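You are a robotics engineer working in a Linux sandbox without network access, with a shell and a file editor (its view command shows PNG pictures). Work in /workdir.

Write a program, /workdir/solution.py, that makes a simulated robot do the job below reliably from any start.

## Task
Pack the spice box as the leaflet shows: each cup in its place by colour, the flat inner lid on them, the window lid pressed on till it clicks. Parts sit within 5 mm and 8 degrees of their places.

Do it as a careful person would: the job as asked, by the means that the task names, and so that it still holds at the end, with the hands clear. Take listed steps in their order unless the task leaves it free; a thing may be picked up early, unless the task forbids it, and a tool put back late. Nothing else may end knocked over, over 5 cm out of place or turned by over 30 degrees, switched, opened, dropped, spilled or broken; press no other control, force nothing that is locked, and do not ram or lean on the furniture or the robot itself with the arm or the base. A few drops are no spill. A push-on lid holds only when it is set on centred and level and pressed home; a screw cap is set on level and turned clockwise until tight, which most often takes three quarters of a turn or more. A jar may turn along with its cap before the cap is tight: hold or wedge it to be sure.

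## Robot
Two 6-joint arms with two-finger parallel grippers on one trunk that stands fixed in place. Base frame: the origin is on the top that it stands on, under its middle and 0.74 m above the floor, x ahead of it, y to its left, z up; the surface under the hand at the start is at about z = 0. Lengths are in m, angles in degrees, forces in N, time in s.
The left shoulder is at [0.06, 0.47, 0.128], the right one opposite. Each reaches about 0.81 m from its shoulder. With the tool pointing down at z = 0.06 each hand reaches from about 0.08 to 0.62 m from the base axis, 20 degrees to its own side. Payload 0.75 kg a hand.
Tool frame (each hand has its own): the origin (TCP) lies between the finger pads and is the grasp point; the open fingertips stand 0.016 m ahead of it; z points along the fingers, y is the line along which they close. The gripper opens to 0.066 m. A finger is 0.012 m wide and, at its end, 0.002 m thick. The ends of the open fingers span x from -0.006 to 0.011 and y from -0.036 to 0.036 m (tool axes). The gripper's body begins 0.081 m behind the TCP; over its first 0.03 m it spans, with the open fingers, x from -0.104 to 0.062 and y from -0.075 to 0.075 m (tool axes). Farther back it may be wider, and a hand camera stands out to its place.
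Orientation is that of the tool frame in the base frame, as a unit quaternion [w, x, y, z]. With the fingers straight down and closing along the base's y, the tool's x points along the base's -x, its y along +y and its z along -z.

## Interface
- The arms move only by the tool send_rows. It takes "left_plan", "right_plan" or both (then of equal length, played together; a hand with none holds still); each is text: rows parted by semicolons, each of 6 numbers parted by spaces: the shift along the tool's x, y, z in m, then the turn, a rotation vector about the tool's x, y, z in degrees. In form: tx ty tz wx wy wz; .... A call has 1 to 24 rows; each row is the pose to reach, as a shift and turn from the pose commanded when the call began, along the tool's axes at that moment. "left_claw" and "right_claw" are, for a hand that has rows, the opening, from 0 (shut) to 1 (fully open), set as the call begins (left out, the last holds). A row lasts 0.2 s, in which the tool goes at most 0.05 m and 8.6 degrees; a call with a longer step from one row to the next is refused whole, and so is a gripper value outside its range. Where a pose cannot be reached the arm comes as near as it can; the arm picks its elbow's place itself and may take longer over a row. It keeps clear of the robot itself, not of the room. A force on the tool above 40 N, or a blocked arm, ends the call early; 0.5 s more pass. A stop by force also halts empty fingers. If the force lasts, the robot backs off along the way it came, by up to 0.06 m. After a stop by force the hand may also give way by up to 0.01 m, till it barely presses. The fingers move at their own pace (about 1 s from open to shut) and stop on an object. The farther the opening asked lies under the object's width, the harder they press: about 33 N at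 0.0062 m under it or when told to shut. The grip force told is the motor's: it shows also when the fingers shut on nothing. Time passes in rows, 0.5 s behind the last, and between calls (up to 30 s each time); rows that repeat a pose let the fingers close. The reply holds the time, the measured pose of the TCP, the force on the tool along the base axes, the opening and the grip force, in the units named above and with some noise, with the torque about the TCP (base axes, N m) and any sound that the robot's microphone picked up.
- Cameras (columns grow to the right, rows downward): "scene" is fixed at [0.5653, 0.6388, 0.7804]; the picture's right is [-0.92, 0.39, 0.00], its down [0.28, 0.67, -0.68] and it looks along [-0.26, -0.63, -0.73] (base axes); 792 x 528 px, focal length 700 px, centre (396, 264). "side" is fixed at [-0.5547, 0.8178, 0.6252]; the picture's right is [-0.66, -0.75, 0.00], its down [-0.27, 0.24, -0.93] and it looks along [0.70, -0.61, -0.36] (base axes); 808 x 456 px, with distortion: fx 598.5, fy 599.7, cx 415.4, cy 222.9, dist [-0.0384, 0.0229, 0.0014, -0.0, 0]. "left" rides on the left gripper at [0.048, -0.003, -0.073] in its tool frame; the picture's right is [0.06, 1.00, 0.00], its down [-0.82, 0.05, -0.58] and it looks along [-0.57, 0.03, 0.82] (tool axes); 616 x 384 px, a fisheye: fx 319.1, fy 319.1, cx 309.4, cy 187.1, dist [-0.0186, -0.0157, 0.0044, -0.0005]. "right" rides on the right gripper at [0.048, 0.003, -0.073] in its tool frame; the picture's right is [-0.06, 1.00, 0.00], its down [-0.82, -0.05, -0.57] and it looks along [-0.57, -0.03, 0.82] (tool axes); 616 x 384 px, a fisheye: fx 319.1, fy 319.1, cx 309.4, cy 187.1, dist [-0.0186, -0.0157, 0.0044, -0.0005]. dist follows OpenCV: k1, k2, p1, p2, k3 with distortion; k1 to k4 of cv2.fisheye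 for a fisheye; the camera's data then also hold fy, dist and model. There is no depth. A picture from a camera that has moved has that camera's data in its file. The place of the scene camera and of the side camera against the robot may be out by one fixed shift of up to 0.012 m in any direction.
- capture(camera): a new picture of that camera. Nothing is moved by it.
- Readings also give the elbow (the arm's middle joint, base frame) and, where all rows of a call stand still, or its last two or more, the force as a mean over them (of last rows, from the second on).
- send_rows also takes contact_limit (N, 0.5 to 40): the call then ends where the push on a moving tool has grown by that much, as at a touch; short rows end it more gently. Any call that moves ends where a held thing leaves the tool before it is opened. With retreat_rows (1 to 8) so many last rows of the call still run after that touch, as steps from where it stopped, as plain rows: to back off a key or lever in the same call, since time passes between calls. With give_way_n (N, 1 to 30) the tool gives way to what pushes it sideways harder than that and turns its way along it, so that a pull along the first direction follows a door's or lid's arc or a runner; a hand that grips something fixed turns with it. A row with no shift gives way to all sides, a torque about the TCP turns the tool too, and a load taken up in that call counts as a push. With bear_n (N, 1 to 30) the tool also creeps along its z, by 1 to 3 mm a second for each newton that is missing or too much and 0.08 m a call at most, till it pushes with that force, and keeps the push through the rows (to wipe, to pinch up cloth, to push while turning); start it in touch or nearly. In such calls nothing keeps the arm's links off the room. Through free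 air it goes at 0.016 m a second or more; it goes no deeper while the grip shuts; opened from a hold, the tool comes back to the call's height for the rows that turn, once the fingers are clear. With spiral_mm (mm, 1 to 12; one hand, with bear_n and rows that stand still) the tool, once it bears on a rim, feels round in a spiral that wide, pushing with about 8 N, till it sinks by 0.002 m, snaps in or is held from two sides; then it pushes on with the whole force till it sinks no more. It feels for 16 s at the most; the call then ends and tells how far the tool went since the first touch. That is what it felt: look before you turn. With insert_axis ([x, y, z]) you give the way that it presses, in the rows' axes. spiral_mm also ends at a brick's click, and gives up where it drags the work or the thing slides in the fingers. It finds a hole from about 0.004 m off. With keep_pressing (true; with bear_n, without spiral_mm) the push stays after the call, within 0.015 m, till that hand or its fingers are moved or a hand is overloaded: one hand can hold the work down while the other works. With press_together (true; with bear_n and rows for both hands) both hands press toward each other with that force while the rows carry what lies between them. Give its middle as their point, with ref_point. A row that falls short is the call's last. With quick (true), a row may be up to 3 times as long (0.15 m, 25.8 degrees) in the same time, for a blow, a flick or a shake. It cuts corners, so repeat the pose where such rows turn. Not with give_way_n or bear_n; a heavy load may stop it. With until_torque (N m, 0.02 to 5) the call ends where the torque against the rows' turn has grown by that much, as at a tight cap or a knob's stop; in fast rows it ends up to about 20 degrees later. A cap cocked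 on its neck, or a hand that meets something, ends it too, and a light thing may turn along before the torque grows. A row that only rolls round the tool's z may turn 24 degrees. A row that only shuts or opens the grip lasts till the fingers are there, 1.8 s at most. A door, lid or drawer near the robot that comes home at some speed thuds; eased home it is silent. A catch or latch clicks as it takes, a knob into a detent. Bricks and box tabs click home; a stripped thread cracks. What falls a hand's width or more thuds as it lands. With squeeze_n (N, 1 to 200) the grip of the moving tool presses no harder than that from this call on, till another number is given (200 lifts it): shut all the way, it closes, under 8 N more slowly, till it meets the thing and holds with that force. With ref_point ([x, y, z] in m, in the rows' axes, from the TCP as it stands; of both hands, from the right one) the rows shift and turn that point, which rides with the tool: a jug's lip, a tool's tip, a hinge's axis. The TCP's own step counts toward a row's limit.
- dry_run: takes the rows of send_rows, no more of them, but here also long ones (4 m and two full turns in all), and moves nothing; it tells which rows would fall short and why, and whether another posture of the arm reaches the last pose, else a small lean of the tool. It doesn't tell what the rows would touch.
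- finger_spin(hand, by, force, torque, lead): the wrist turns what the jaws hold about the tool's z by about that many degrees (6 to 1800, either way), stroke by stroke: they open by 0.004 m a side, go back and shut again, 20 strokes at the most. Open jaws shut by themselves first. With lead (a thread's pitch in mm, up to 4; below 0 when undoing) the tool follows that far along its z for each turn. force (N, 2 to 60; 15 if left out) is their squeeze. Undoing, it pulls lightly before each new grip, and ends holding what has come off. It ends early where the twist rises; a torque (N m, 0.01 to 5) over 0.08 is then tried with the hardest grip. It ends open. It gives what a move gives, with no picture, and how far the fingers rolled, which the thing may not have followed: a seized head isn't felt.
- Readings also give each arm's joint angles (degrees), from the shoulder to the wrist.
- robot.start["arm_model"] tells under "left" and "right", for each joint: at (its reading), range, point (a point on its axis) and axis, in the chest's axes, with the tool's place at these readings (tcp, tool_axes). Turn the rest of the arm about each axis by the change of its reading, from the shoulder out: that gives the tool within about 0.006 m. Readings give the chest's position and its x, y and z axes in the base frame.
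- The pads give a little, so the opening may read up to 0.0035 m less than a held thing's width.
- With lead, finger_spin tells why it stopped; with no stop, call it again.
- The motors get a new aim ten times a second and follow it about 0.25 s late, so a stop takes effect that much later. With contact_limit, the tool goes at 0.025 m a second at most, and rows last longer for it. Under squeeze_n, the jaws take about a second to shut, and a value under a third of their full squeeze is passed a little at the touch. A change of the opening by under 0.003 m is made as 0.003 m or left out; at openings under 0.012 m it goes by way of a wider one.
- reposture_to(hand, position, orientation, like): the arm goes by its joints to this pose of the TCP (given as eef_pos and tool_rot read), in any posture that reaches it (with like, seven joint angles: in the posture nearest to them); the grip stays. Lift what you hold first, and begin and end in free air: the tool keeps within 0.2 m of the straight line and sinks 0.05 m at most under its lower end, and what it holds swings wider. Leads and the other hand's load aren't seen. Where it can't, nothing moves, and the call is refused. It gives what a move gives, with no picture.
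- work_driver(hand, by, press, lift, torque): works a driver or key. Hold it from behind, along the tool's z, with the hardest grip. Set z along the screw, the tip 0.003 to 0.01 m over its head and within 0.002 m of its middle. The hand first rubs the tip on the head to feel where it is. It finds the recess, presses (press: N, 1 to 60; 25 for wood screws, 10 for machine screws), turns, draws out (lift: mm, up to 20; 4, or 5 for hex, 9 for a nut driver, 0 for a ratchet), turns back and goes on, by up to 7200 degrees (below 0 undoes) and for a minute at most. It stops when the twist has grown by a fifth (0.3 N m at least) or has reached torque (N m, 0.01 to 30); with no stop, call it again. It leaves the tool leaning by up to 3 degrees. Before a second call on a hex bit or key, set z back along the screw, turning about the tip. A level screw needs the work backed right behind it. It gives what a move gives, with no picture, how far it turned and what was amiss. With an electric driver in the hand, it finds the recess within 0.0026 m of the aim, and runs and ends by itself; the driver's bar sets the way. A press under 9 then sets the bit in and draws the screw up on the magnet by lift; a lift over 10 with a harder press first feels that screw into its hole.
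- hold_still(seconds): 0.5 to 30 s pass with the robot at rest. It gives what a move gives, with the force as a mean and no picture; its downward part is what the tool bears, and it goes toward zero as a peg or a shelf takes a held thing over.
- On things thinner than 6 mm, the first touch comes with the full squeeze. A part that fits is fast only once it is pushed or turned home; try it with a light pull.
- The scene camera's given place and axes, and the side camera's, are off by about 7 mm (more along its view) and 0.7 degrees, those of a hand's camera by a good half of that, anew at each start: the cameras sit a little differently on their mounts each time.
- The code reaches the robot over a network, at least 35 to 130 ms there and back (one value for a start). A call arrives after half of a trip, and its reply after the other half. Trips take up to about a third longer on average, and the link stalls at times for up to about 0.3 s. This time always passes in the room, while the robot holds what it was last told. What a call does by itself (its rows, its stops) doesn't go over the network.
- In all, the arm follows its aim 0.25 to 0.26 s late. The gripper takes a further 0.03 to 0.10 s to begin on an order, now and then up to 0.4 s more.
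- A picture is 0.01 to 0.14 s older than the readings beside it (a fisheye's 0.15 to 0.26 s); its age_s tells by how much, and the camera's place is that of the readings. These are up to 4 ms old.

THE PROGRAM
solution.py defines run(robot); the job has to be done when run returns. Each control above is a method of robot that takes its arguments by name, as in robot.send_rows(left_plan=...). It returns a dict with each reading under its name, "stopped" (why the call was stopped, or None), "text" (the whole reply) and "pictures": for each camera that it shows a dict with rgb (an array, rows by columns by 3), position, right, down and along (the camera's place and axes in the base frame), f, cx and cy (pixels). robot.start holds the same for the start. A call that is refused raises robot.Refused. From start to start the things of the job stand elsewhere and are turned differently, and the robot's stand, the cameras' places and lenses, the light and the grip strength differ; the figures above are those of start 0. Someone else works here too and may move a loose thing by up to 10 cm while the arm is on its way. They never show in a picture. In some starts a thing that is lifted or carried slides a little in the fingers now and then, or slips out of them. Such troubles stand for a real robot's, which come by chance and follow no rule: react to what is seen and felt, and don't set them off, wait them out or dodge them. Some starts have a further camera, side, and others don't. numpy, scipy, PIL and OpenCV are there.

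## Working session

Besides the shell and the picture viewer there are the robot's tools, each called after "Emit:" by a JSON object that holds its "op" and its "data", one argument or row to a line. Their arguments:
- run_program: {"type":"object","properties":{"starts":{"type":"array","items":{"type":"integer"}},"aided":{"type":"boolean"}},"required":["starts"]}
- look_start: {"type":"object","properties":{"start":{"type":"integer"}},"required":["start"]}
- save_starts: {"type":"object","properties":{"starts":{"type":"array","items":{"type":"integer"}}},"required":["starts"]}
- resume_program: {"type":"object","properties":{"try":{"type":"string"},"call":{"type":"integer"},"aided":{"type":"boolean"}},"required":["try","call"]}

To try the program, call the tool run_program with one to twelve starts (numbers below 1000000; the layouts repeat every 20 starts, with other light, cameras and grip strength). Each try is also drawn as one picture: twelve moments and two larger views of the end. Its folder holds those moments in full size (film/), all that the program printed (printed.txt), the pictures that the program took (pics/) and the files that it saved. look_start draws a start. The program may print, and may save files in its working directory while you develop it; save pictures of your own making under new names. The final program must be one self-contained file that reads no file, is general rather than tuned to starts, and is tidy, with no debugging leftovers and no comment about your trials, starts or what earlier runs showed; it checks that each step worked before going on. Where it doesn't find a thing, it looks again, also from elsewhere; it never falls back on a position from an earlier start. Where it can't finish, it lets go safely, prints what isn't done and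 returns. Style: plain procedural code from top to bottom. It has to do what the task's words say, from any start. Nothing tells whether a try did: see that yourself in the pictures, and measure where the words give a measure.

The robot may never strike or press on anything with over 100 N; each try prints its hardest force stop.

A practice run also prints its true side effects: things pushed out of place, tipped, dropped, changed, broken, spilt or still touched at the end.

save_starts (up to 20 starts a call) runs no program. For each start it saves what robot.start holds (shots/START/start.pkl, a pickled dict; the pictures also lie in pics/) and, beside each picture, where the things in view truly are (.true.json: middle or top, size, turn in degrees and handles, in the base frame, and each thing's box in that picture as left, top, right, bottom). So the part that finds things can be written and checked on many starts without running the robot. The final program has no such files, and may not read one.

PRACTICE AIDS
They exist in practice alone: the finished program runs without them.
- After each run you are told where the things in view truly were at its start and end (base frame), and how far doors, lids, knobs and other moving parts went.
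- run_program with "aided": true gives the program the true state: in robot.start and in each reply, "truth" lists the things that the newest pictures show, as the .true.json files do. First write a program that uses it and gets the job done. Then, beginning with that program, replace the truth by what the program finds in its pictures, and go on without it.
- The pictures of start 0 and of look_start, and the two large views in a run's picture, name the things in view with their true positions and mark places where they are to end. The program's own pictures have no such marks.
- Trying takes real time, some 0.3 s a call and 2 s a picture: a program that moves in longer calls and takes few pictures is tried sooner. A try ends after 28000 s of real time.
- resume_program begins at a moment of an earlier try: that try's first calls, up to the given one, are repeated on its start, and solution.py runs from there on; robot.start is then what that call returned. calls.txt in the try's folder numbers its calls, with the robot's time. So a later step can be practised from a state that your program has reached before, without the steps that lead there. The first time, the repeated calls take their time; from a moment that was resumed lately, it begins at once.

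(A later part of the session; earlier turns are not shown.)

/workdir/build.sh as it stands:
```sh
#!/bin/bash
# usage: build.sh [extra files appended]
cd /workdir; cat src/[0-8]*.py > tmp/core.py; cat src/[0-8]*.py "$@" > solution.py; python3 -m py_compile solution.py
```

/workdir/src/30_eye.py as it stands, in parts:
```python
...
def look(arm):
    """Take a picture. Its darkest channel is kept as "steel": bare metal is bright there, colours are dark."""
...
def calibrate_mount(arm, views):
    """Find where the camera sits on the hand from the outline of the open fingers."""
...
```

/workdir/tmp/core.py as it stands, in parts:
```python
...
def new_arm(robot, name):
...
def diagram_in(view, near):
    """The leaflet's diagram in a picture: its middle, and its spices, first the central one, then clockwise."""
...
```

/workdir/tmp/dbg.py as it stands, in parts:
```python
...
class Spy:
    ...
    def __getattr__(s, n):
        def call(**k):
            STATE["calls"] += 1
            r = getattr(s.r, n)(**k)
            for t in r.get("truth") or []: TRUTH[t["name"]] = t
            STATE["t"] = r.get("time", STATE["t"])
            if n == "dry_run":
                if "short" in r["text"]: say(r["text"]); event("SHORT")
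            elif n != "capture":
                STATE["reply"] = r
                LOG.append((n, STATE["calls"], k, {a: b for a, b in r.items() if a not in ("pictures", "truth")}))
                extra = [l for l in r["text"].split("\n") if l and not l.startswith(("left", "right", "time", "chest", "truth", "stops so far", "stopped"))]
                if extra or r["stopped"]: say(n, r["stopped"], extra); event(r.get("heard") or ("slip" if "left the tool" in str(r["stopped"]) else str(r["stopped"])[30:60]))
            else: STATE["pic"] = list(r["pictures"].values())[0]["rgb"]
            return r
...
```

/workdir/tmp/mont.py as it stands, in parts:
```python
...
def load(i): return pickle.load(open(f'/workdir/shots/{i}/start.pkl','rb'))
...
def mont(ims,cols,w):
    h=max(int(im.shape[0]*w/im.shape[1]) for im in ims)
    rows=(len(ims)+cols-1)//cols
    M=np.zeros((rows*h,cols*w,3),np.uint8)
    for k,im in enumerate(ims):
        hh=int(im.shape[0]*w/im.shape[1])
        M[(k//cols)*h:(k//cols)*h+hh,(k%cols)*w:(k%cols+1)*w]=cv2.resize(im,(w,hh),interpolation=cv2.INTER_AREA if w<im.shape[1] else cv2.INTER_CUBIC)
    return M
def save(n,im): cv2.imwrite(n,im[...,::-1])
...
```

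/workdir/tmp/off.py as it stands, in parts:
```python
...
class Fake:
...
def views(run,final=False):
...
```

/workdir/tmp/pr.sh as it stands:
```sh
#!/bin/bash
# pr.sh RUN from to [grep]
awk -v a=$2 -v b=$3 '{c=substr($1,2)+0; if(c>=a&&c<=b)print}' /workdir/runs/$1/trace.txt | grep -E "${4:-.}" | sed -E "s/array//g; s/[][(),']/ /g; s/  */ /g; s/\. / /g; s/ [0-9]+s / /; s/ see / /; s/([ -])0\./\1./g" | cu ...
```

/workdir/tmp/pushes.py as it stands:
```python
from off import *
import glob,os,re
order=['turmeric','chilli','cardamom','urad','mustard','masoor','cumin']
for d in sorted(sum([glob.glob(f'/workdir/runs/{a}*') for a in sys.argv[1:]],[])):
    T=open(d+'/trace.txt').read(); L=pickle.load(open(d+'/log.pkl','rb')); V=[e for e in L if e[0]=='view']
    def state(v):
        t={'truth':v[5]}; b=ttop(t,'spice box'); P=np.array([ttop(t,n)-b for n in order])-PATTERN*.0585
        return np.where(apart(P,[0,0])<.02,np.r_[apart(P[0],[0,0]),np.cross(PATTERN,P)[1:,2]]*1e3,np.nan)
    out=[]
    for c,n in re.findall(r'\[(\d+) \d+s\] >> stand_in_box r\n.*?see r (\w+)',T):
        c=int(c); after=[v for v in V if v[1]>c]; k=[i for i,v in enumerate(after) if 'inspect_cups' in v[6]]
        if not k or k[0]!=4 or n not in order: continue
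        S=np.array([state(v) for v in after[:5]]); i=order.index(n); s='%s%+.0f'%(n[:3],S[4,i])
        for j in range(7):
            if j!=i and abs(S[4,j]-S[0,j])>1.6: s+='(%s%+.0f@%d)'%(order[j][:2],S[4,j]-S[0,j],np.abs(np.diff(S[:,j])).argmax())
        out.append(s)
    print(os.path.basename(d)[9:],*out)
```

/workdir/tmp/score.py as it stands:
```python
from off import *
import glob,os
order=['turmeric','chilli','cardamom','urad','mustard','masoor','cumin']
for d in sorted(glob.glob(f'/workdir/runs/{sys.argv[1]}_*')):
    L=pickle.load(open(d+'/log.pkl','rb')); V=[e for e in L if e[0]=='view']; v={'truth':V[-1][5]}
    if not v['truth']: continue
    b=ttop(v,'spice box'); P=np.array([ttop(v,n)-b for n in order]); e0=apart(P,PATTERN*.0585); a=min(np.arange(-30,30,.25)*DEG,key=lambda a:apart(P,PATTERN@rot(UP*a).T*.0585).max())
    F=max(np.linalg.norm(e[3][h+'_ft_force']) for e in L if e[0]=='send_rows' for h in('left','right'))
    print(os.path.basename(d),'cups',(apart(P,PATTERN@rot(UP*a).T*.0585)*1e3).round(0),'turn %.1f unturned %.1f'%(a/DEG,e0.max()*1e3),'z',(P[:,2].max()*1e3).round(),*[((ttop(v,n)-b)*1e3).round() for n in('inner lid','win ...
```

Emit:
{"op": "run_program", "data": {
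  "starts": [29,30,31,32,33,34],
  "aided": true
}}

```text
start 29: the program ran to its end; ended at 651 s after 703 calls; force stops 0; side effects: none; picture: runs/018_start29/film.png
truly, at the start (base frame, m): spice box middle [0.271, -0.116, 0.024], turned -86.0 degrees; turmeric cup middle [0.241, 0.056, 0.022], turned 94.0 degrees; chilli powder cup middle [0.307, 0.204, 0.022], turned 94.0 degrees; cardamom cup middle [0.394, 0.067, 0.022], turned 94.0 degrees; urad dal cup middle [0.234, 0.151, 0.022], turned 94.0 degrees; mustard seed cup middle [0.394, 0.273, 0.022], turned -167.0 degrees; masoor dal cup middle [0.314, 0.109, 0.022], turned 94.0 degrees; cumin cup middle [0.227, 0.246, 0.022], turned 94.0 degrees; flat inner lid middle [0.482, -0.595, 0.016], turned 63.0 degrees; window lid middle [0.324, -0.352, 0.033], turned 91.0 degrees; spice cup tray middle [0.309, 0.156, 0.006], turned -86.0 degrees; spice box leaflet middle [0.572, -0.005, 0.133], turned -91.0 degrees; lid board middle [0.382, -0.428, 0.004], turned -89.0 degrees; blue napkin middle [0.292, 0.419, 0.014], its own corners [[0.314, 0.45, 0.001], [0.368, 0.398, 0.002], [0.34, 0.367, 0.009], [0.2, 0.501, 0.001]], 33% lying open
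truly, at the end (base frame, m): spice box middle [0.272, -0.114, 0.024], turned -86.0 degrees; turmeric cup middle [0.273, -0.114, 0.021], turned 101.0 degrees; chilli powder cup middle [0.331, -0.116, 0.021], turned 55.0 degrees; cardamom cup middle [0.3, -0.166, 0.021], turned 5.0 degrees; urad dal cup middle [0.244, -0.164, 0.021], turned 108.0 degrees; mustard seed cup middle [0.214, -0.112, 0.021], turned 157.0 degrees; masoor dal cup middle [0.247, -0.061, 0.021], turned 9.0 degrees; cumin cup middle [0.303, -0.065, 0.021], turned 130.0 degrees; flat inner lid middle [0.273, -0.115, 0.047], turned 86.0 degrees; window lid middle [0.272, -0.114, 0.062], turned 101.0 degrees; spice cup tray middle [0.309, 0.156, 0.006], turned -86.0 degrees; blue napkin middle [0.292, 0.419, 0.014], its own corners [[0.314, 0.45, 0.001], [0.368, 0.398, 0.002], [0.34, 0.367, 0.009], [0.2, 0.501, 0.001]], 33% lying open; lid board middle [0.382, -0.428, 0.004], turned -89.0 degrees; spice box leaflet middle [0.572, -0.005, 0.133], turned -91.0 degrees
The spice box is packed and its window lid has clicked home.
1:; 2:; 4:; 6:; 9:; 11:; 14:; 17:; 20:; 23:; 26:; 28:; 31:; 33:; 36:; 39:; 41:; 44:; 47:; 50:; 52:; 54:; 57:; 59:; 62:; 64:; 65:; 67:; 68:; 70:; 72:; 74:; 77:; 80:; 83:; 85:; 87:; 90:; 92:; 95:; 98:; 101:; 104:; 105:; 106:; 108:; 109:; 111:; 113:; 116:; 118:; 121:; 122:; 122:!take car l; 124:; 127:; 130:; 133:; 134:; 137:; 138:; 139:; 141:; 143:; 146:; 148:; 151:; 153:; 154:; 156:; 157:; 159:; 161:; 163:; 166:; 169:; 170:; 173:; 175:; 177:; 180:; 182:; 183:; 186:; 189:; 192:; 195:; 196:; 197:; 199:; 200:; 202:; 204:; 207:; 209:; 212:; 215:; 218:; 220:; 222:; 225:; 227:; 230:; 232:; 233:; 235:; 236:; 238:; 240:; 242:; 245:; 247:; 250:; 252:; 254:; 257:; 259:; 262:; 265:; 268:;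 271:; 273:; 274:; 276:; 277:; 279:; 281:; 284:; 286:; 289:; 292:; 295:; 297:; 299:; 302:; 304:; 307:; 309:; 310:; 312:; 313:; 315:; 317:; 319:; 322:; 325:; 326:; 329:; 331:; 333:; 336:; 338:; 341:; 344:; 347:; 350:; | cpu 47

start 30: the program ran to its end; ended at 697 s after 735 calls; force stops 0; side effects: none; picture: runs/018_start30/film.png
truly, at the start (base frame, m): spice box middle [0.293, -0.024, 0.024], turned -87.0 degrees; turmeric cup middle [0.22, 0.159, 0.022], turned 86.0 degrees; chilli powder cup middle [0.307, 0.297, 0.022], turned 86.0 degrees; cardamom cup middle [0.384, 0.145, 0.022], turned 102.0 degrees; urad dal cup middle [0.214, 0.248, 0.022], turned 14.0 degrees; mustard seed cup middle [0.386, 0.307, 0.022], turned -102.0 degrees; masoor dal cup middle [0.3, 0.201, 0.022], turned 86.0 degrees; cumin cup middle [0.233, 0.349, 0.022], turned 86.0 degrees; flat inner lid middle [0.451, -0.472, 0.016], turned 161.0 degrees; window lid middle [0.311, -0.259, 0.033], turned 91.0 degrees; spice cup tray middle [0.302, 0.249, 0.006], turned -94.0 degrees; lid board middle [0.37, -0.334, 0.004], turned -89.0 degrees; spice box leaflet middle [0.564, 0.071, 0.133], turned -89.0 degrees; folded red t-shirt middle [0.112, -0.669, 0.031], turned -89.0 degrees; folded teal t-shirt middle [0.115, -0.665, 0.01], turned -91.0 degrees; blue napkin middle [0.293, 0.519, 0.014], its own corners [[0.314, 0.549, 0.001], [0.368, 0.497, 0.002], [0.34, 0.467, 0.009], [0.201, 0.601, 0.001]], 33% lying open
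truly, at the end (base frame, m): spice box middle [0.296, -0.021, 0.024], turned -87.0 degrees; turmeric cup middle [0.296, -0.022, 0.021], turned -5.0 degrees; chilli powder cup middle [0.354, -0.022, 0.021], turned 52.0 degrees; cardamom cup middle [0.324, -0.072, 0.021], turned -1.0 degrees; urad dal cup middle [0.267, -0.073, 0.021], turned 38.0 degrees; mustard seed cup middle [0.237, -0.019, 0.021], turned -139.0 degrees; masoor dal cup middle [0.268, 0.029, 0.021], turned 5.0 degrees; cumin cup middle [0.324, 0.03, 0.021], turned 125.0 degrees; flat inner lid middle [0.296, -0.022, 0.047], turned 179.0 degrees; window lid middle [0.296, -0.021, 0.062], turned 97.0 degrees; spice cup tray middle [0.302, 0.249, 0.006], turned -94.0 degrees; lid board middle [0.37, -0.334, 0.004], turned -89.0 degrees; blue napkin middle [0.293, 0.519, 0.014], its own corners [[0.314, 0.549, 0.001], [0.368, 0.497, 0.002], [0.34, 0.467, 0.009], [0.201, 0.601, 0.001]], 33% lying open; spice box leaflet middle [0.564, 0.071, 0.133], turned -89.0 degrees
The spice box is packed and its window lid has clicked home.
370:!take mas l; 723:snap | cpu 46

start 31: the program ran to its end; ended at 656 s after 683 calls; force stops 0; side effects: none; picture: runs/018_start31/film.png
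truly, at the start (base frame, m): spice box middle [0.328, -0.072, 0.024], turned -91.0 degrees; turmeric cup middle [0.27, 0.101, 0.022], turned 92.0 degrees; chilli powder cup middle [0.342, 0.246, 0.022], turned 92.0 degrees; cardamom cup middle [0.423, 0.106, 0.022], turned 92.0 degrees; urad dal cup middle [0.267, 0.196, 0.022], turned 92.0 degrees; mustard seed cup middle [0.416, 0.296, 0.022], turned 92.0 degrees; masoor dal cup middle [0.345, 0.15, 0.022], turned 92.0 degrees; cumin cup middle [0.248, 0.28, 0.022], turned -38.0 degrees; flat inner lid middle [0.491, -0.492, 0.016], turned -83.0 degrees; window lid middle [0.309, -0.274, 0.033], turned 179.0 degrees; spice cup tray middle [0.342, 0.198, 0.006], turned -88.0 degrees; lid board middle [0.375, -0.365, 0.004], turned -90.0 degrees; spice box leaflet middle [0.624, 0.04, 0.133], turned -89.0 degrees; blue napkin middle [0.342, 0.469, 0.014], its own corners [[0.364, 0.5, 0.001], [0.417, 0.448, 0.002], [0.39, 0.417, 0.009], [0.25, 0.551, 0.001]], 33% lying open
truly, at the end (base frame, m): spice box middle [0.329, -0.07, 0.024], turned -91.0 degrees; turmeric cup middle [0.329, -0.069, 0.021], turned 122.0 degrees; chilli powder cup middle [0.388, -0.07, 0.021], turned 58.0 degrees; cardamom cup middle [0.359, -0.12, 0.021], turned -12.0 degrees; urad dal cup middle [0.3, -0.12, 0.021], turned 111.0 degrees; mustard seed cup middle [0.27, -0.07, 0.021], turned 52.0 degrees; masoor dal cup middle [0.301, -0.018, 0.021], turned 4.0 degrees; cumin cup middle [0.359, -0.02, 0.021], turned -2.0 degrees; flat inner lid middle [0.329, -0.069, 0.047], turned -67.0 degrees; window lid middle [0.329, -0.07, 0.062], turned -177.0 degrees; spice cup tray middle [0.342, 0.198, 0.006], turned -88.0 degrees;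 lid board middle [0.375, -0.365, 0.004], turned -90.0 degrees; blue napkin middle [0.342, 0.469, 0.014], its own corners [[0.364, 0.5, 0.001], [0.417, 0.448, 0.002], [0.39, 0.417, 0.009], [0.25, 0.551, 0.001]], 33% lying open
The spice box is packed and its window lid has clicked home.
671:snap | cpu 44

start 32: the program ran to its end; ended at 703 s after 733 calls; force stops 0; side effects: none; picture: runs/018_start32/film.png
truly, at the start (base frame, m): spice box middle [0.295, -0.023, 0.024], turned -91.0 degrees; turmeric cup middle [0.255, 0.155, 0.022], turned 94.0 degrees; chilli powder cup middle [0.321, 0.303, 0.022], turned 94.0 degrees; cardamom cup middle [0.407, 0.166, 0.022], turned 94.0 degrees; urad dal cup middle [0.248, 0.249, 0.022], turned 94.0 degrees; mustard seed cup middle [0.393, 0.355, 0.022], turned 94.0 degrees; masoor dal cup middle [0.328, 0.207, 0.022], turned 94.0 degrees; cumin cup middle [0.241, 0.344, 0.022], turned 94.0 degrees; flat inner lid middle [0.334, -0.437, 0.016], turned -94.0 degrees; window lid middle [0.267, -0.239, 0.033], turned 90.0 degrees; spice cup tray middle [0.323, 0.255, 0.006], turned -86.0 degrees; lid board middle [0.325, -0.315, 0.004], turned -90.0 degrees; spice box leaflet middle [0.57, 0.09, 0.133], turned -90.0 degrees; blue napkin middle [0.293, 0.519, 0.014], its own corners [[0.314, 0.549, 0.001], [0.368, 0.497, 0.002], [0.34, 0.467, 0.009], [0.201, 0.601, 0.001]], 33% lying open; folded red t-shirt middle [0.112, -0.669, 0.031], turned -89.0 degrees; folded teal t-shirt middle [0.115, -0.665, 0.01], turned -91.0 degrees
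truly, at the end (base frame, m): spice box middle [0.294, -0.024, 0.024], turned -91.0 degrees; turmeric cup middle [0.293, -0.024, 0.021], turned 62.0 degrees; chilli powder cup middle [0.352, -0.025, 0.021], turned 57.0 degrees; cardamom cup middle [0.321, -0.075, 0.021], turned 41.0 degrees; urad dal cup middle [0.266, -0.076, 0.021], turned 113.0 degrees; mustard seed cup middle [0.236, -0.023, 0.021], turned 48.0 degrees; masoor dal cup middle [0.267, 0.028, 0.021], turned 8.0 degrees; cumin cup middle [0.325, 0.026, 0.021], turned 133.0 degrees; flat inner lid middle [0.294, -0.024, 0.047], turned -79.0 degrees; window lid middle [0.294, -0.024, 0.062], turned 93.0 degrees; spice cup tray middle [0.323, 0.255, 0.006], turned -86.0 degrees; lid board middle [0.325, -0.315, 0.004], turned -90.0 degrees; blue napkin middle [0.293, 0.519, 0.014], its own corners [[0.314, 0.549, 0.001], [0.368, 0.497, 0.002], [0.34, 0.467, 0.009], [0.201, 0.601, 0.001]], 33% lying open; spice box leaflet middle [0.57, 0.09, 0.133], turned -90.0 degrees
The spice box is packed and its window lid has clicked home.
721:snap | cpu 47

start 33: the program ran to its end; ended at 685 s after 677 calls; force stops 0; side effects: none; picture: runs/018_start33/film.png
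truly, at the start (base frame, m): spice box middle [0.287, -0.12, 0.024], turned -85.0 degrees; turmeric cup middle [0.208, 0.065, 0.022], turned 86.0 degrees; chilli powder cup middle [0.296, 0.201, 0.022], turned 86.0 degrees; cardamom cup middle [0.361, 0.053, 0.022], turned 86.0 degrees; urad dal cup middle [0.196, 0.153, 0.022], turned -9.0 degrees; mustard seed cup middle [0.376, 0.242, 0.022], turned 86.0 degrees; masoor dal cup middle [0.289, 0.106, 0.022], turned 86.0 degrees; cumin cup middle [0.223, 0.254, 0.022], turned 86.0 degrees; flat inner lid middle [0.469, -0.579, 0.016], turned 12.0 degrees; window lid middle [0.283, -0.352, 0.033], turned 89.0 degrees; spice cup tray middle [0.29, 0.154, 0.006], turned -94.0 degrees; spice box leaflet middle [0.565, 0.008, 0.133], turned -89.0 degrees; lid board middle [0.34, -0.429, 0.004], turned -91.0 degrees; blue napkin middle [0.293, 0.419, 0.014], its own corners [[0.314, 0.449, 0.001], [0.368, 0.397, 0.002], [0.34, 0.367, 0.009], [0.201, 0.501, 0.001]], 33% lying open
truly, at the end (base frame, m): spice box middle [0.288, -0.119, 0.024], turned -86.0 degrees; turmeric cup middle [0.288, -0.117, 0.021], turned 122.0 degrees; chilli powder cup middle [0.346, -0.12, 0.021], turned 55.0 degrees; cardamom cup middle [0.317, -0.171, 0.021], turned -107.0 degrees; urad dal cup middle [0.257, -0.168, 0.021], turned 13.0 degrees; mustard seed cup middle [0.229, -0.116, 0.021], turned 46.0 degrees; masoor dal cup middle [0.263, -0.066, 0.021], turned 0.0 degrees; cumin cup middle [0.319, -0.069, 0.021], turned 123.0 degrees; flat inner lid middle [0.288, -0.119, 0.047], turned 32.0 degrees; window lid middle [0.288, -0.119, 0.062], turned 98.0 degrees; spice cup tray middle [0.29, 0.154, 0.006], turned -94.0 degrees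; blue napkin middle [0.293, 0.419, 0.014], its own corners [[0.314, 0.449, 0.001], [0.368, 0.397, 0.002], [0.34, 0.367, 0.009], [0.201, 0.501, 0.001]], 33% lying open; lid board middle [0.34, -0.429, 0.004], turned -91.0 degrees; spice box leaflet middle [0.565, 0.008, 0.133], turned -89.0 degrees
The spice box is packed and its window lid has clicked home.
158:!take car r; 665:snap | cpu 47

start 34: the program ran to its end; ended at 698 s after 731 calls; force stops 0; side effects: none; picture: runs/018_start34/film.png
truly, at the start (base frame, m): spice box middle [0.33, -0.021, 0.024], turned -87.0 degrees; turmeric cup middle [0.267, 0.143, 0.022], turned 94.0 degrees; chilli powder cup middle [0.333, 0.292, 0.022], turned 94.0 degrees; cardamom cup middle [0.434, 0.142, 0.022], turned 97.0 degrees; urad dal cup middle [0.252, 0.26, 0.022], turned -165.0 degrees; mustard seed cup middle [0.417, 0.36, 0.022], turned -127.0 degrees; masoor dal cup middle [0.34, 0.196, 0.022], turned 94.0 degrees; cumin cup middle [0.235, 0.35, 0.022], turned 135.0 degrees; flat inner lid middle [0.473, -0.451, 0.016], turned 178.0 degrees; window lid middle [0.386, -0.241, 0.033], turned 90.0 degrees; spice cup tray middle [0.335, 0.244, 0.006], turned -86.0 degrees; lid board middle [0.444, -0.317, 0.004], turned -90.0 degrees; spice box leaflet middle [0.62, 0.09, 0.133], turned -90.0 degrees; blue napkin middle [0.342, 0.519, 0.014], its own corners [[0.364, 0.55, 0.001], [0.417, 0.498, 0.002], [0.39, 0.467, 0.009], [0.25, 0.601, 0.001]], 33% lying open
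truly, at the end (base frame, m): spice box middle [0.33, -0.02, 0.024], turned -88.0 degrees; turmeric cup middle [0.33, -0.021, 0.021], turned 6.0 degrees; chilli powder cup middle [0.389, -0.022, 0.021], turned 54.0 degrees; cardamom cup middle [0.359, -0.07, 0.021], turned -11.0 degrees; urad dal cup middle [0.301, -0.072, 0.021], turned -144.0 degrees; mustard seed cup middle [0.272, -0.02, 0.021], turned -163.0 degrees; masoor dal cup middle [0.303, 0.032, 0.021], turned -174.0 degrees; cumin cup middle [0.36, 0.03, 0.021], turned 170.0 degrees; flat inner lid middle [0.33, -0.019, 0.047], turned -164.0 degrees; window lid middle [0.33, -0.02, 0.062], turned 98.0 degrees; spice cup tray middle [0.335, 0.244, 0.006], turned -86.0 degrees; lid board middle [0.444, -0.317, 0.004], turned -90.0 degrees; blue napkin middle [0.342, 0.519, 0.014], its own corners [[0.364, 0.55, 0.001], [0.417, 0.498, 0.002], [0.39, 0.467, 0.009], [0.25, 0.601, 0.001]], 33% lying open; spice box leaflet middle [0.62, 0.09, 0.133], turned -90.0 degrees
The spice box is packed and its window lid has clicked home.
318:!take ura r; 719:snap | cpu 44
```

```bash
cd /workdir; cd tmp; head -4 ../runs/018_start29/trace.txt | cut -c1-250; python3 score.py 018 | sed -E 's/\. / /g; s/\.\]/]/g; s/ +/ /g; s/_start/_/'; python3 pushes.py 018; python3 press.py 018; for r in 29:112:122 30:360:370 33:150:158 34:310:318; do IFS=: read a b c <<< $r; ./pr.sh 018_start$a $b $c "MISS|see" | tail -1; done
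```

```text
[1 1s] reposture_to None ['head pan, tilt: [-10.6, 55.3]']
[1 1s] EVENT 
[2 2s] reposture_to None ['head pan, tilt: [-10.6, 55.3]']
[2 2s] EVENT 
018_29 cups [1 1 1 3 0 3 1] turn -2.0 unturned 4.9 z -9.0 [ 1 -1 8] [ 0 0 38] box moved 2 F 30
018_30 cups [1 1 1 2 2 1 2] turn -0.5 unturned 2.1 z -9.0 [ 0 -1 8] [ 0 0 38] box moved 4 F 24
018_31 cups [1 1 2 1 1 1 1] turn -0.5 unturned 1.8 z -9.0 [0 1 8] [ 0 0 38] box moved 2 F 27
018_32 cups [1 1 2 2 1 2 1] turn -0.5 unturned 2.6 z -9.0 [0 0 8] [ 0 0 38] box moved 1 F 26
018_33 cups [2 2 2 1 1 2 1] turn -2.8 unturned 4.9 z -9.0 [0 0 8] [ 0 0 38] box moved 1 F 28
018_34 cups [1 1 1 2 1 2 0] turn -0.8 unturned 2.6 z -9.0 [0 1 8] [ 0 0 38] box moved 1 F 23
29
30 chi+0 car+0 cum+0 ura+1 mas-1 mus-2 tur+1
31 chi+1 car+1 cum-1 ura-0 mas-0 mus-0 tur+1
32 chi-1 car-1 cum-0 ura-1 mas-0 mus-0(ur+2@3) tur+1
33 chi-1 car-0 cum-2 ura-1 mas-2 mus-2(ma-2@3) tur+1
34 chi-1 car+0 cum-0 ura-0 mas-0 mus-0 tur+1
29  0.5 -0. -15.3 0.6 0.1  | above 0.0 0.5 | set 0.0 0.5 | 39.8/19 39.5/20 38.7/24* 38.6/29 | end 0.0 0.5 tilt 0
30  -0.3 0.2 -15. 0.8 0.3  | above 0.5 0.9 | set 0.6 1.0 | 42.2/14 42.2/17 42.1/20 41.2/21* 41.2/24 | end 0.4 0.8 tilt 1
31  0.4 -0.1 -14.6 0.1 -0.4  | above 0.3 0.3 | set 0.4 0.4 | 40.0/16 39.9/16 39.8/18 38.9/24* 38.9/26 | end 0.7 0.4 tilt 0
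32  -0.1 0. -14.9 0.6 -0.1  | above 0.1 -0.1 | set 0.1 -0.1 | 40.9/9 40.8/10 40.7/13 40.7/14 40.5/16 40.4/18 40.2/21 39.4/22* 39.4/26 | end 0.1 -0.4 tilt 1
33  -1.1 0.1 -15.3 0.2 0.2  | above 0.4 0.4 | set 0.4 0.5 | 39.4/16 39.2/19 38.3/20* 38.3/27 | end 0.1 0.2 tilt 0
34  -0.8 0.1 -13.8 0.1 0.2  | above 0.3 0.3 | set 0.3 0.3 | 38.8/16 38.7/18 38.6/19 38.0/21 36.0/23* 33.8/23 | end 1.0 0.8 tilt 0
 119 MISS l cardamom .3885 .07 .04 .389 .119 .04 0 
 367 MISS l masoor .2946 .2042 .04 .356 .158 .04 0 
 155 MISS r cardamom .1395 -.0601 .0375 .095 -.02 .036 0 
 315 MISS r urad .1596 .0194 .0374 .1 .034 .036 0 
```

```bash
cd /workdir/tmp; sed -i 's/"stops so far", "stopped"))/"stops so far", "stopped", "head"))/' dbg.py; for a in 29 33; do ./pr.sh 018_start$a 0 9999 PACKED 230 | tail -1 | sed 's/True/T/g'; done; ls ../shots | wc -l
```

```text
 561 PACKED mus T -.1 .1 -1.9 car T -.6 -.3 1.2 mas T 1.9 2 -.9 tur T .7 .3 -0 ura T 1.5 -.2 -.9 cum T -.1 -.3 .8 chi T -.2 -.5 .9 
 567 PACKED ura T -.3 .6 -1.4 chi T .1 -.1 .3 tur T -.1 1.2 -.4 mus T -.8 .7 -2.2 cum T .7 -.3 .6 mas T 2.9 1.7 -.8 car T .8 -.9 .1 
20
```

Emit:
{"op": "save_starts", "data": {
  "starts": [29,1040,2141,3242,4343,5444,6545,7646,8747,9848,19949,31050,42151,53252,164353,275454,386555,497656,608757,919858]
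}}

```text
shots/29: start.pkl, pics/000_scene.true.json, pics/000_right.true.json, pics/000_left.true.json, pics/000_side.true.json
shots/1040: start.pkl, pics/000_scene.true.json, pics/000_right.true.json, pics/000_left.true.json, pics/000_side.true.json
shots/2141: start.pkl, pics/000_scene.true.json, pics/000_right.true.json, pics/000_left.true.json, pics/000_side.true.json
shots/3242: start.pkl, pics/000_scene.true.json, pics/000_right.true.json, pics/000_left.true.json, pics/000_side.true.json
shots/4343: start.pkl, pics/000_scene.true.json, pics/000_right.true.json, pics/000_left.true.json, pics/000_side.true.json
shots/5444: start.pkl, pics/000_scene.true.json, pics/000_right.true.json, pics/000_left.true.json, pics/000_side.true.json
shots/6545: start.pkl, pics/000_scene.true.json, pics/000_right.true.json, pics/000_left.true.json, pics/000_side.true.json
shots/7646: start.pkl, pics/000_scene.true.json, pics/000_right.true.json, pics/000_left.true.json, pics/000_side.true.json
shots/8747: start.pkl, pics/000_scene.true.json, pics/000_right.true.json, pics/000_left.true.json, pics/000_side.true.json
shots/9848: start.pkl, pics/000_scene.true.json, pics/000_right.true.json, pics/000_left.true.json, pics/000_side.true.json
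shots/19949: start.pkl, pics/000_scene.true.json, pics/000_right.true.json, pics/000_left.true.json, pics/000_side.true.json
shots/31050: start.pkl, pics/000_scene.true.json, pics/000_right.true.json, pics/000_left.true.json, pics/000_side.true.json
shots/42151: start.pkl, pics/000_scene.true.json, pics/000_right.true.json, pics/000_left.true.json, pics/000_side.true.json
shots/53252: start.pkl, pics/000_scene.true.json, pics/000_right.true.json, pics/000_left.true.json, pics/000_side.true.json
shots/164353: start.pkl, pics/000_scene.true.json, pics/000_right.true.json, pics/000_left.true.json, pics/000_side.true.json
shots/275454: start.pkl, pics/000_scene.true.json, pics/000_right.true.json, pics/000_left.true.json, pics/000_side.true.json
shots/386555: start.pkl, pics/000_scene.true.json, pics/000_right.true.json, pics/000_left.true.json, pics/000_side.true.json
shots/497656: start.pkl, pics/000_scene.true.json, pics/000_right.true.json, pics/000_left.true.json, pics/000_side.true.json
shots/608757: start.pkl, pics/000_scene.true.json, pics/000_right.true.json, pics/000_left.true.json, pics/000_side.true.json
shots/919858: start.pkl, pics/000_scene.true.json, pics/000_right.true.json, pics/000_left.true.json, pics/000_side.true.json
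```

```bash
cd /workdir/tmp; cat > vary.py <<'E'
from off import *
import glob,os,collections
C=collections.Counter(); R=[]; ims=[]
for d in sorted(glob.glob('/workdir/shots/*'),key=lambda d:int(os.path.basename(d))):
    s=pickle.load(open(d+'/start.pkl','rb')); n=os.path.basename(d)
    C[(tuple(sorted(s['pictures'])),tuple(k for k in s if not k.startswith(('left','right','chest'))),tuple((s['pictures'][h].get('model'),s['pictures'][h]['rgb'].shape) for h in('left','right')))]+=1
    rb=Fake(s)
    for h in('left','right'):
        a=new_arm(rb,h); rb.pic=s['pictures'][h]; v=look(a); ok=calibrate_mount(a,[v])
        R.append([int(n),ok,a['lens']['f'],*a['read mount'][0]*1e3,*(a['mount'][0]-a['read mount'][0])*1e3,a['read mount'][1][0,2],v['rgb'][100:200,200:400].mean(),*a['shoulder']*[1,np.sign(a['shoulder'][1]),1]])
        if not ok: print('mount fails',n,h)
R=np.array(R,float); print(R.min(0).round(2)); print(R.max(0).round(2)); 
for k,v in list(C.items())[:6]: print(v,k)
print(len(C))
E
python3 vary.py
```

```text
mount fails 8747 left
[  0.     0.   319.1   42.26  -4.05 -89.4  -10.24  -7.66 -10.02  -0.58  75.75   0.06   0.47   0.13]
[919858.        1.      319.1      46.37      3.9     -85.72     10.16      7.07     14.67     -0.57    203.72      0.06      0.47      0.13]
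39 (('left', 'right', 'scene', 'side'), ('stopped', 'text', 'time', 'pictures', 'arm_model'), (('fisheye', (384, 616, 3)), ('fisheye', (384, 616, 3))))
1 (('left', 'right', 'scene', 'side'), ('stopped', 'text', 'time', 'head pan, tilt', 'pictures', 'arm_model'), (('fisheye', (384, 616, 3)), ('fisheye', (384, 616, 3))))
2
```

```bash
cd /workdir/tmp; python3 - <<'E'
from off import *
ims=[]
for n in [29,1040,2141,3242,4343,5444,6545,7646,8747,9848,19949,31050,42151,53252,164353,275454,386555,497656,608757,919858]:
    im=np.array(pickle.load(open(f'../shots/{n}/start.pkl','rb'))['pictures']['left']['rgb'],np.uint8).copy(); cv2.putText(im,str(n),(5,40),0,1.3,(255,255,0),3); ims.append(im)
save('l.png',mont(ims,5,308))
E
```

```text
(no output)
```

View /workdir/tmp/l.png

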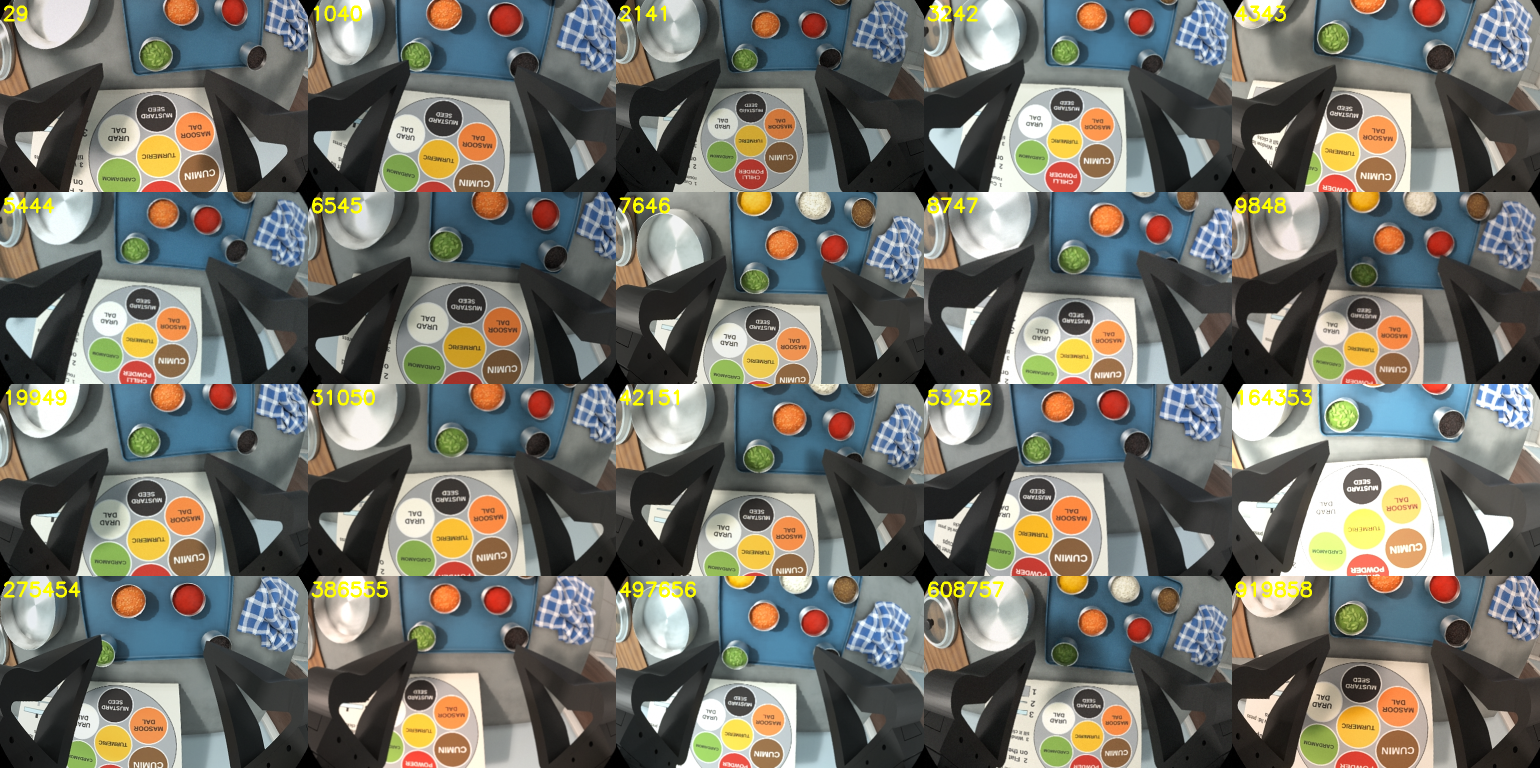

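```bash
cd /workdir; ./build.sh tmp/dbg.py; cd tmp; cat > bright.py <<'E'
from off import *
import glob,os
R=[]
for d in glob.glob('/workdir/shots/*'):
    s=pickle.load(open(d+'/start.pkl','rb'))
    R.append([int(os.path.basename(d))]+[s['pictures'][c]['rgb'].mean() for c in('left','right','scene','side')])
R=np.array(R); m=np.median(R,0); print(len(R),m[1:].round(),R.min(0)[1:].round())
for r in R:
    if np.abs(r/m-1)[1:].max()>.22: print(r.round())
E
python3 bright.py
```

```text
40 [107. 116. 128. 118.] [ 86.  87. 104. 104.]
[  9. 103. 112. 159. 127.]
[  0. 110.  87. 115. 118.]
[164353.    161.    128.    152.    124.]
```

Emit:
{"op": "run_program", "data": {
  "starts": [164353,8747,5444,386555],
  "aided": true
}}

```text
start 164353: the program ran to its end; ended at 709 s after 700 calls; force stops 0; side effects: none; picture: runs/020_start164353/film.png
truly, at the start (base frame, m): spice box middle [0.287, -0.12, 0.024], turned -85.0 degrees; turmeric cup middle [0.208, 0.065, 0.022], turned 86.0 degrees; chilli powder cup middle [0.296, 0.201, 0.022], turned 86.0 degrees; cardamom cup middle [0.361, 0.053, 0.022], turned 86.0 degrees; urad dal cup middle [0.196, 0.153, 0.022], turned -9.0 degrees; mustard seed cup middle [0.376, 0.242, 0.022], turned 86.0 degrees; masoor dal cup middle [0.289, 0.106, 0.022], turned 86.0 degrees; cumin cup middle [0.223, 0.254, 0.022], turned 86.0 degrees; flat inner lid middle [0.469, -0.579, 0.016], turned 12.0 degrees; window lid middle [0.283, -0.352, 0.033], turned 89.0 degrees; spice cup tray middle [0.29, 0.154, 0.006], turned -94.0 degrees; spice box leaflet middle [0.565, 0.008, 0.133], turned -89.0 degrees; lid board middle [0.34, -0.429, 0.004], turned -91.0 degrees; blue napkin middle [0.293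, 0.419, 0.014], its own corners [[0.314, 0.449, 0.001], [0.368, 0.397, 0.002], [0.34, 0.367, 0.009], [0.201, 0.501, 0.001]], 33% lying open
truly, at the end (base frame, m): spice box middle [0.286, -0.12, 0.024], turned -86.0 degrees; turmeric cup middle [0.287, -0.12, 0.021], turned 121.0 degrees; chilli powder cup middle [0.345, -0.124, 0.021], turned 54.0 degrees; cardamom cup middle [0.314, -0.173, 0.021], turned -18.0 degrees; urad dal cup middle [0.255, -0.17, 0.021], turned 12.0 degrees; mustard seed cup middle [0.228, -0.118, 0.021], turned 50.0 degrees; masoor dal cup middle [0.319, -0.072, 0.021], turned 142.0 degrees; cumin cup middle [0.261, -0.068, 0.021], turned 2.0 degrees; flat inner lid middle [0.287, -0.121, 0.047], turned 32.0 degrees; window lid middle [0.286, -0.12, 0.062], turned 96.0 degrees; spice cup tray middle [0.29, 0.154, 0.006], turned -94.0 degrees; blue napkin middle [0.293, 0.419, 0.014], its own corners [[0.314, 0.449, 0.001], [0.368, 0.397, 0.002], [0.34, 0.367, 0.009], [0.201, 0.501, 0.001]], 33% lying open; lid board middle [0.34, -0.429, 0.004], turned -91.0 degrees; spice box leaflet middle [0.565, 0.008, 0.133], turned -89.0 degrees
The spice box is packed and its window lid has clicked home.
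394:!take cum l; 688:snap | cpu 55

start 8747: the program ran to its end; ended at 654 s after 702 calls; force stops 0; side effects: none; picture: runs/020_start8747/film.png
truly, at the start (base frame, m): spice box middle [0.33, -0.061, 0.024], turned -92.0 degrees; turmeric cup middle [0.264, 0.098, 0.022], turned 90.0 degrees; chilli powder cup middle [0.341, 0.241, 0.022], turned 90.0 degrees; cardamom cup middle [0.417, 0.098, 0.022], turned 90.0 degrees; urad dal cup middle [0.264, 0.193, 0.022], turned 90.0 degrees; mustard seed cup middle [0.417, 0.288, 0.022], turned 90.0 degrees; masoor dal cup middle [0.341, 0.145, 0.022], turned 90.0 degrees; cumin cup middle [0.264, 0.288, 0.022], turned 90.0 degrees; flat inner lid middle [0.499, -0.49, 0.016], turned -180.0 degrees; window lid middle [0.334, -0.286, 0.033], turned 88.0 degrees; spice cup tray middle [0.339, 0.193, 0.006], turned -90.0 degrees; spice box leaflet middle [0.62, 0.04, 0.133], turned -90.0 degrees; lid board middle [0.39, -0.363, 0.004], turned -92.0 degrees; blue napkin middle [0.342, 0.469, 0.014], its own corners [[0.364, 0.5, 0.001], [0.417, 0.448, 0.002], [0.39, 0.417, 0.009], [0.25, 0.551, 0.001]], 33% lying open
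truly, at the end (base frame, m): spice box middle [0.331, -0.06, 0.024], turned -93.0 degrees; turmeric cup middle [0.332, -0.06, 0.021], turned 119.0 degrees; chilli powder cup middle [0.39, -0.06, 0.021], turned 57.0 degrees; cardamom cup middle [0.36, -0.111, 0.021], turned -13.0 degrees; urad dal cup middle [0.304, -0.111, 0.021], turned 110.0 degrees; mustard seed cup middle [0.272, -0.061, 0.021], turned 49.0 degrees; masoor dal cup middle [0.303, -0.008, 0.021], turned 0.0 degrees; cumin cup middle [0.361, -0.009, 0.021], turned 124.0 degrees; flat inner lid middle [0.331, -0.061, 0.047], turned -162.0 degrees; window lid middle [0.331, -0.06, 0.062], turned 95.0 degrees; spice cup tray middle [0.339, 0.193, 0.006], turned -90.0 degrees; lid board middle [0.39, -0.363, 0.004], turned -92.0 degrees; blue napkin middle [0.342, 0.469, 0.014], its own corners [[0.364, 0.5, 0.001], [0.417, 0.448, 0.002], [0.39, 0.417, 0.009], [0.25, 0.551, 0.001]], 33% lying open
The spice box is packed and its window lid has clicked home.
690:snap | cpu 42

start 5444: the program ran to its end; ended at 769 s after 798 calls; force stops 0; side effects: none; picture: runs/020_start5444/film.png
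truly, at the start (base frame, m): spice box middle [0.275, -0.02, 0.024], turned -90.0 degrees; turmeric cup middle [0.223, 0.145, 0.022], turned 90.0 degrees; chilli powder cup middle [0.3, 0.274, 0.022], turned 90.0 degrees; cardamom cup middle [0.376, 0.146, 0.022], turned 90.0 degrees; urad dal cup middle [0.222, 0.24, 0.022], turned 90.0 degrees; mustard seed cup middle [0.352, 0.354, 0.022], turned -18.0 degrees; masoor dal cup middle [0.3, 0.192, 0.022], turned 90.0 degrees; cumin cup middle [0.222, 0.335, 0.022], turned 90.0 degrees; flat inner lid middle [0.421, -0.451, 0.016], turned 96.0 degrees; window lid middle [0.282, -0.244, 0.033], turned 91.0 degrees; spice cup tray middle [0.297, 0.241, 0.006], turned -90.0 degrees; lid board middle [0.342, -0.319, 0.004], turned -89.0 degrees; spice box leaflet middle [0.57, 0.098, 0.133], turned -90.0 degrees; folded red t-shirt middle [0.112, -0.669, 0.031], turned -89.0 degrees; blue napkin middle [0.293, 0.519, 0.014], its own corners [[0.314, 0.549, 0.001], [0.368, 0.497, 0.002], [0.34, 0.467, 0.009], [0.201, 0.601, 0.001]], 33% lying open; folded teal t-shirt middle [0.115, -0.665, 0.01], turned -91.0 degrees
truly, at the end (base frame, m): spice box middle [0.276, -0.019, 0.024], turned -89.0 degrees; turmeric cup middle [0.277, -0.019, 0.021], turned -1.0 degrees; chilli powder cup middle [0.335, -0.018, 0.021], turned 57.0 degrees; cardamom cup middle [0.307, -0.069, 0.021], turned -16.0 degrees; urad dal cup middle [0.247, -0.07, 0.021], turned 130.0 degrees; mustard seed cup middle [0.218, -0.019, 0.021], turned -66.0 degrees; masoor dal cup middle [0.249, 0.033, 0.021], turned -4.0 degrees; cumin cup middle [0.306, 0.032, 0.021], turned 85.0 degrees; flat inner lid middle [0.276, -0.019, 0.047], turned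 117.0 degrees; window lid middle [0.276, -0.019, 0.062], turned 99.0 degrees; spice cup tray middle [0.297, 0.241, 0.006], turned -90.0 degrees; lid board middle [0.342, -0.319, 0.004], turned -89.0 degrees; blue napkin middle [0.293, 0.519, 0.014], its own corners [[0.314, 0.549, 0.001], [0.368, 0.497, 0.002], [0.34, 0.467, 0.009], [0.201, 0.601, 0.001]], 33% lying open; spice box leaflet middle [0.57, 0.098, 0.133], turned -90.0 degrees
The spice box is packed and its window lid has clicked home.
318:slip; 575:slip; 576:slip; 579:!take tur r; 723:!check_held r; 723:!lay_on_box r; 786:snap | cpu 53

start 386555: the program ran to its end; ended at 732 s after 735 calls; force stops 0; side effects: none; picture: runs/020_start386555/film.png
truly, at the start (base frame, m): spice box middle [0.325, -0.02, 0.024], turned -90.0 degrees; turmeric cup middle [0.262, 0.164, 0.022], turned 91.0 degrees; chilli powder cup middle [0.336, 0.308, 0.022], turned 91.0 degrees; cardamom cup middle [0.415, 0.167, 0.022], turned 91.0 degrees; urad dal cup middle [0.266, 0.238, 0.022], turned 5.0 degrees; mustard seed cup middle [0.411, 0.357, 0.022], turned 91.0 degrees; masoor dal cup middle [0.338, 0.212, 0.022], turned 91.0 degrees; cumin cup middle [0.258, 0.354, 0.022], turned 91.0 degrees; flat inner lid middle [0.492, -0.434, 0.016], turned 87.0 degrees; window lid middle [0.376, -0.27, 0.033], turned 87.0 degrees; spice cup tray middle [0.335, 0.26, 0.006], turned -89.0 degrees; spice box leaflet middle [0.62, 0.084, 0.133], turned -88.0 degrees; lid board middle [0.43, -0.348, 0.004], turned -93.0 degrees; blue napkin middle [0.342, 0.519, 0.014], its own corners [[0.364, 0.55, 0.001], [0.417, 0.498, 0.002], [0.39, 0.467, 0.009], [0.25, 0.601, 0.001]], 33% lying open
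truly, at the end (base frame, m): spice box middle [0.327, -0.018, 0.024], turned -90.0 degrees; turmeric cup middle [0.327, -0.018, 0.021], turned 62.0 degrees; chilli powder cup middle [0.385, -0.019, 0.021], turned 58.0 degrees; cardamom cup middle [0.358, -0.068, 0.021], turned -13.0 degrees; urad dal cup middle [0.297, -0.068, 0.021], turned 34.0 degrees; mustard seed cup middle [0.268, -0.016, 0.021], turned 55.0 degrees; masoor dal cup middle [0.299, 0.034, 0.021], turned -172.0 degrees; cumin cup middle [0.356, 0.033, 0.021], turned 125.0 degrees; flat inner lid middle [0.327, -0.018, 0.047], turned 103.0 degrees; window lid middle [0.327, -0.018, 0.062], turned 96.0 degrees; spice cup tray middle [0.335, 0.26, 0.006], turned -89.0 degrees; lid board middle [0.43, -0.348, 0.004], turned -93.0 degrees; blue napkin middle [0.342, 0.519, 0.014], its own corners [[0.364, 0.55, 0.001], [0.417, 0.498, 0.002], [0.39, 0.467, 0.009], [0.25, 0.601, 0.001]], 33% lying open; spice box leaflet middle [0.62, 0.084, 0.133], turned -88.0 degrees
The spice box is packed and its window lid has clicked home.
508:off urad; 723:snap | cpu 45
```

```bash
cd /workdir/tmp; python3 - <<'E'
from off import *
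V=views('020_start164353',True)
for v in V:
    if 'read_leaflet' in v['stack']: print(v['call'],diagram_in(v,np.array([.55,.16,.12])))
L=[v for v in V if 'read_leaflet' in v['stack']]
s=pickle.load(open('../shots/164353/start.pkl','rb'))
save('l.png',mont([V[0]['raw'],L[-1]['raw'],V[4+len(L)]['raw'],cv2.resize(np.array(s['pictures']['scene']['rgb'],np.uint8),(616,384))],2,560))
E
./pr.sh 020_start164353 385 398 "" 120
```

```text
21 None
24 None
27 None
30 (array([0.54045402, 0.08867786, 0.12555936]), ['turmeric', 'chilli', 'cardamom', 'urad', 'mustard', 'cumin', 'masoor'])
 386 r box .2987 -.1156 .0478 d 2 -1.8 -.5 m1.00 s0.79 tilt .1 -.1 err 10.7 3.4 -.2 0
 386 PACKED chi True .5 -1.2 -.5 mas True .3 -.7 .2 ura True .3 -.6 -2.3 car True 1 -.8 -.4 
 386 >> move_cup cumin
 388 >> take cumin l
 391 MISS l cumin .2914 .1093 .04 .223 .254 .04 0 
 394 EVENT !take cum l
 394 >> find cumin
 397 MISS l cumin .2914 .1093 .04 .223 .254 .04 0 
```

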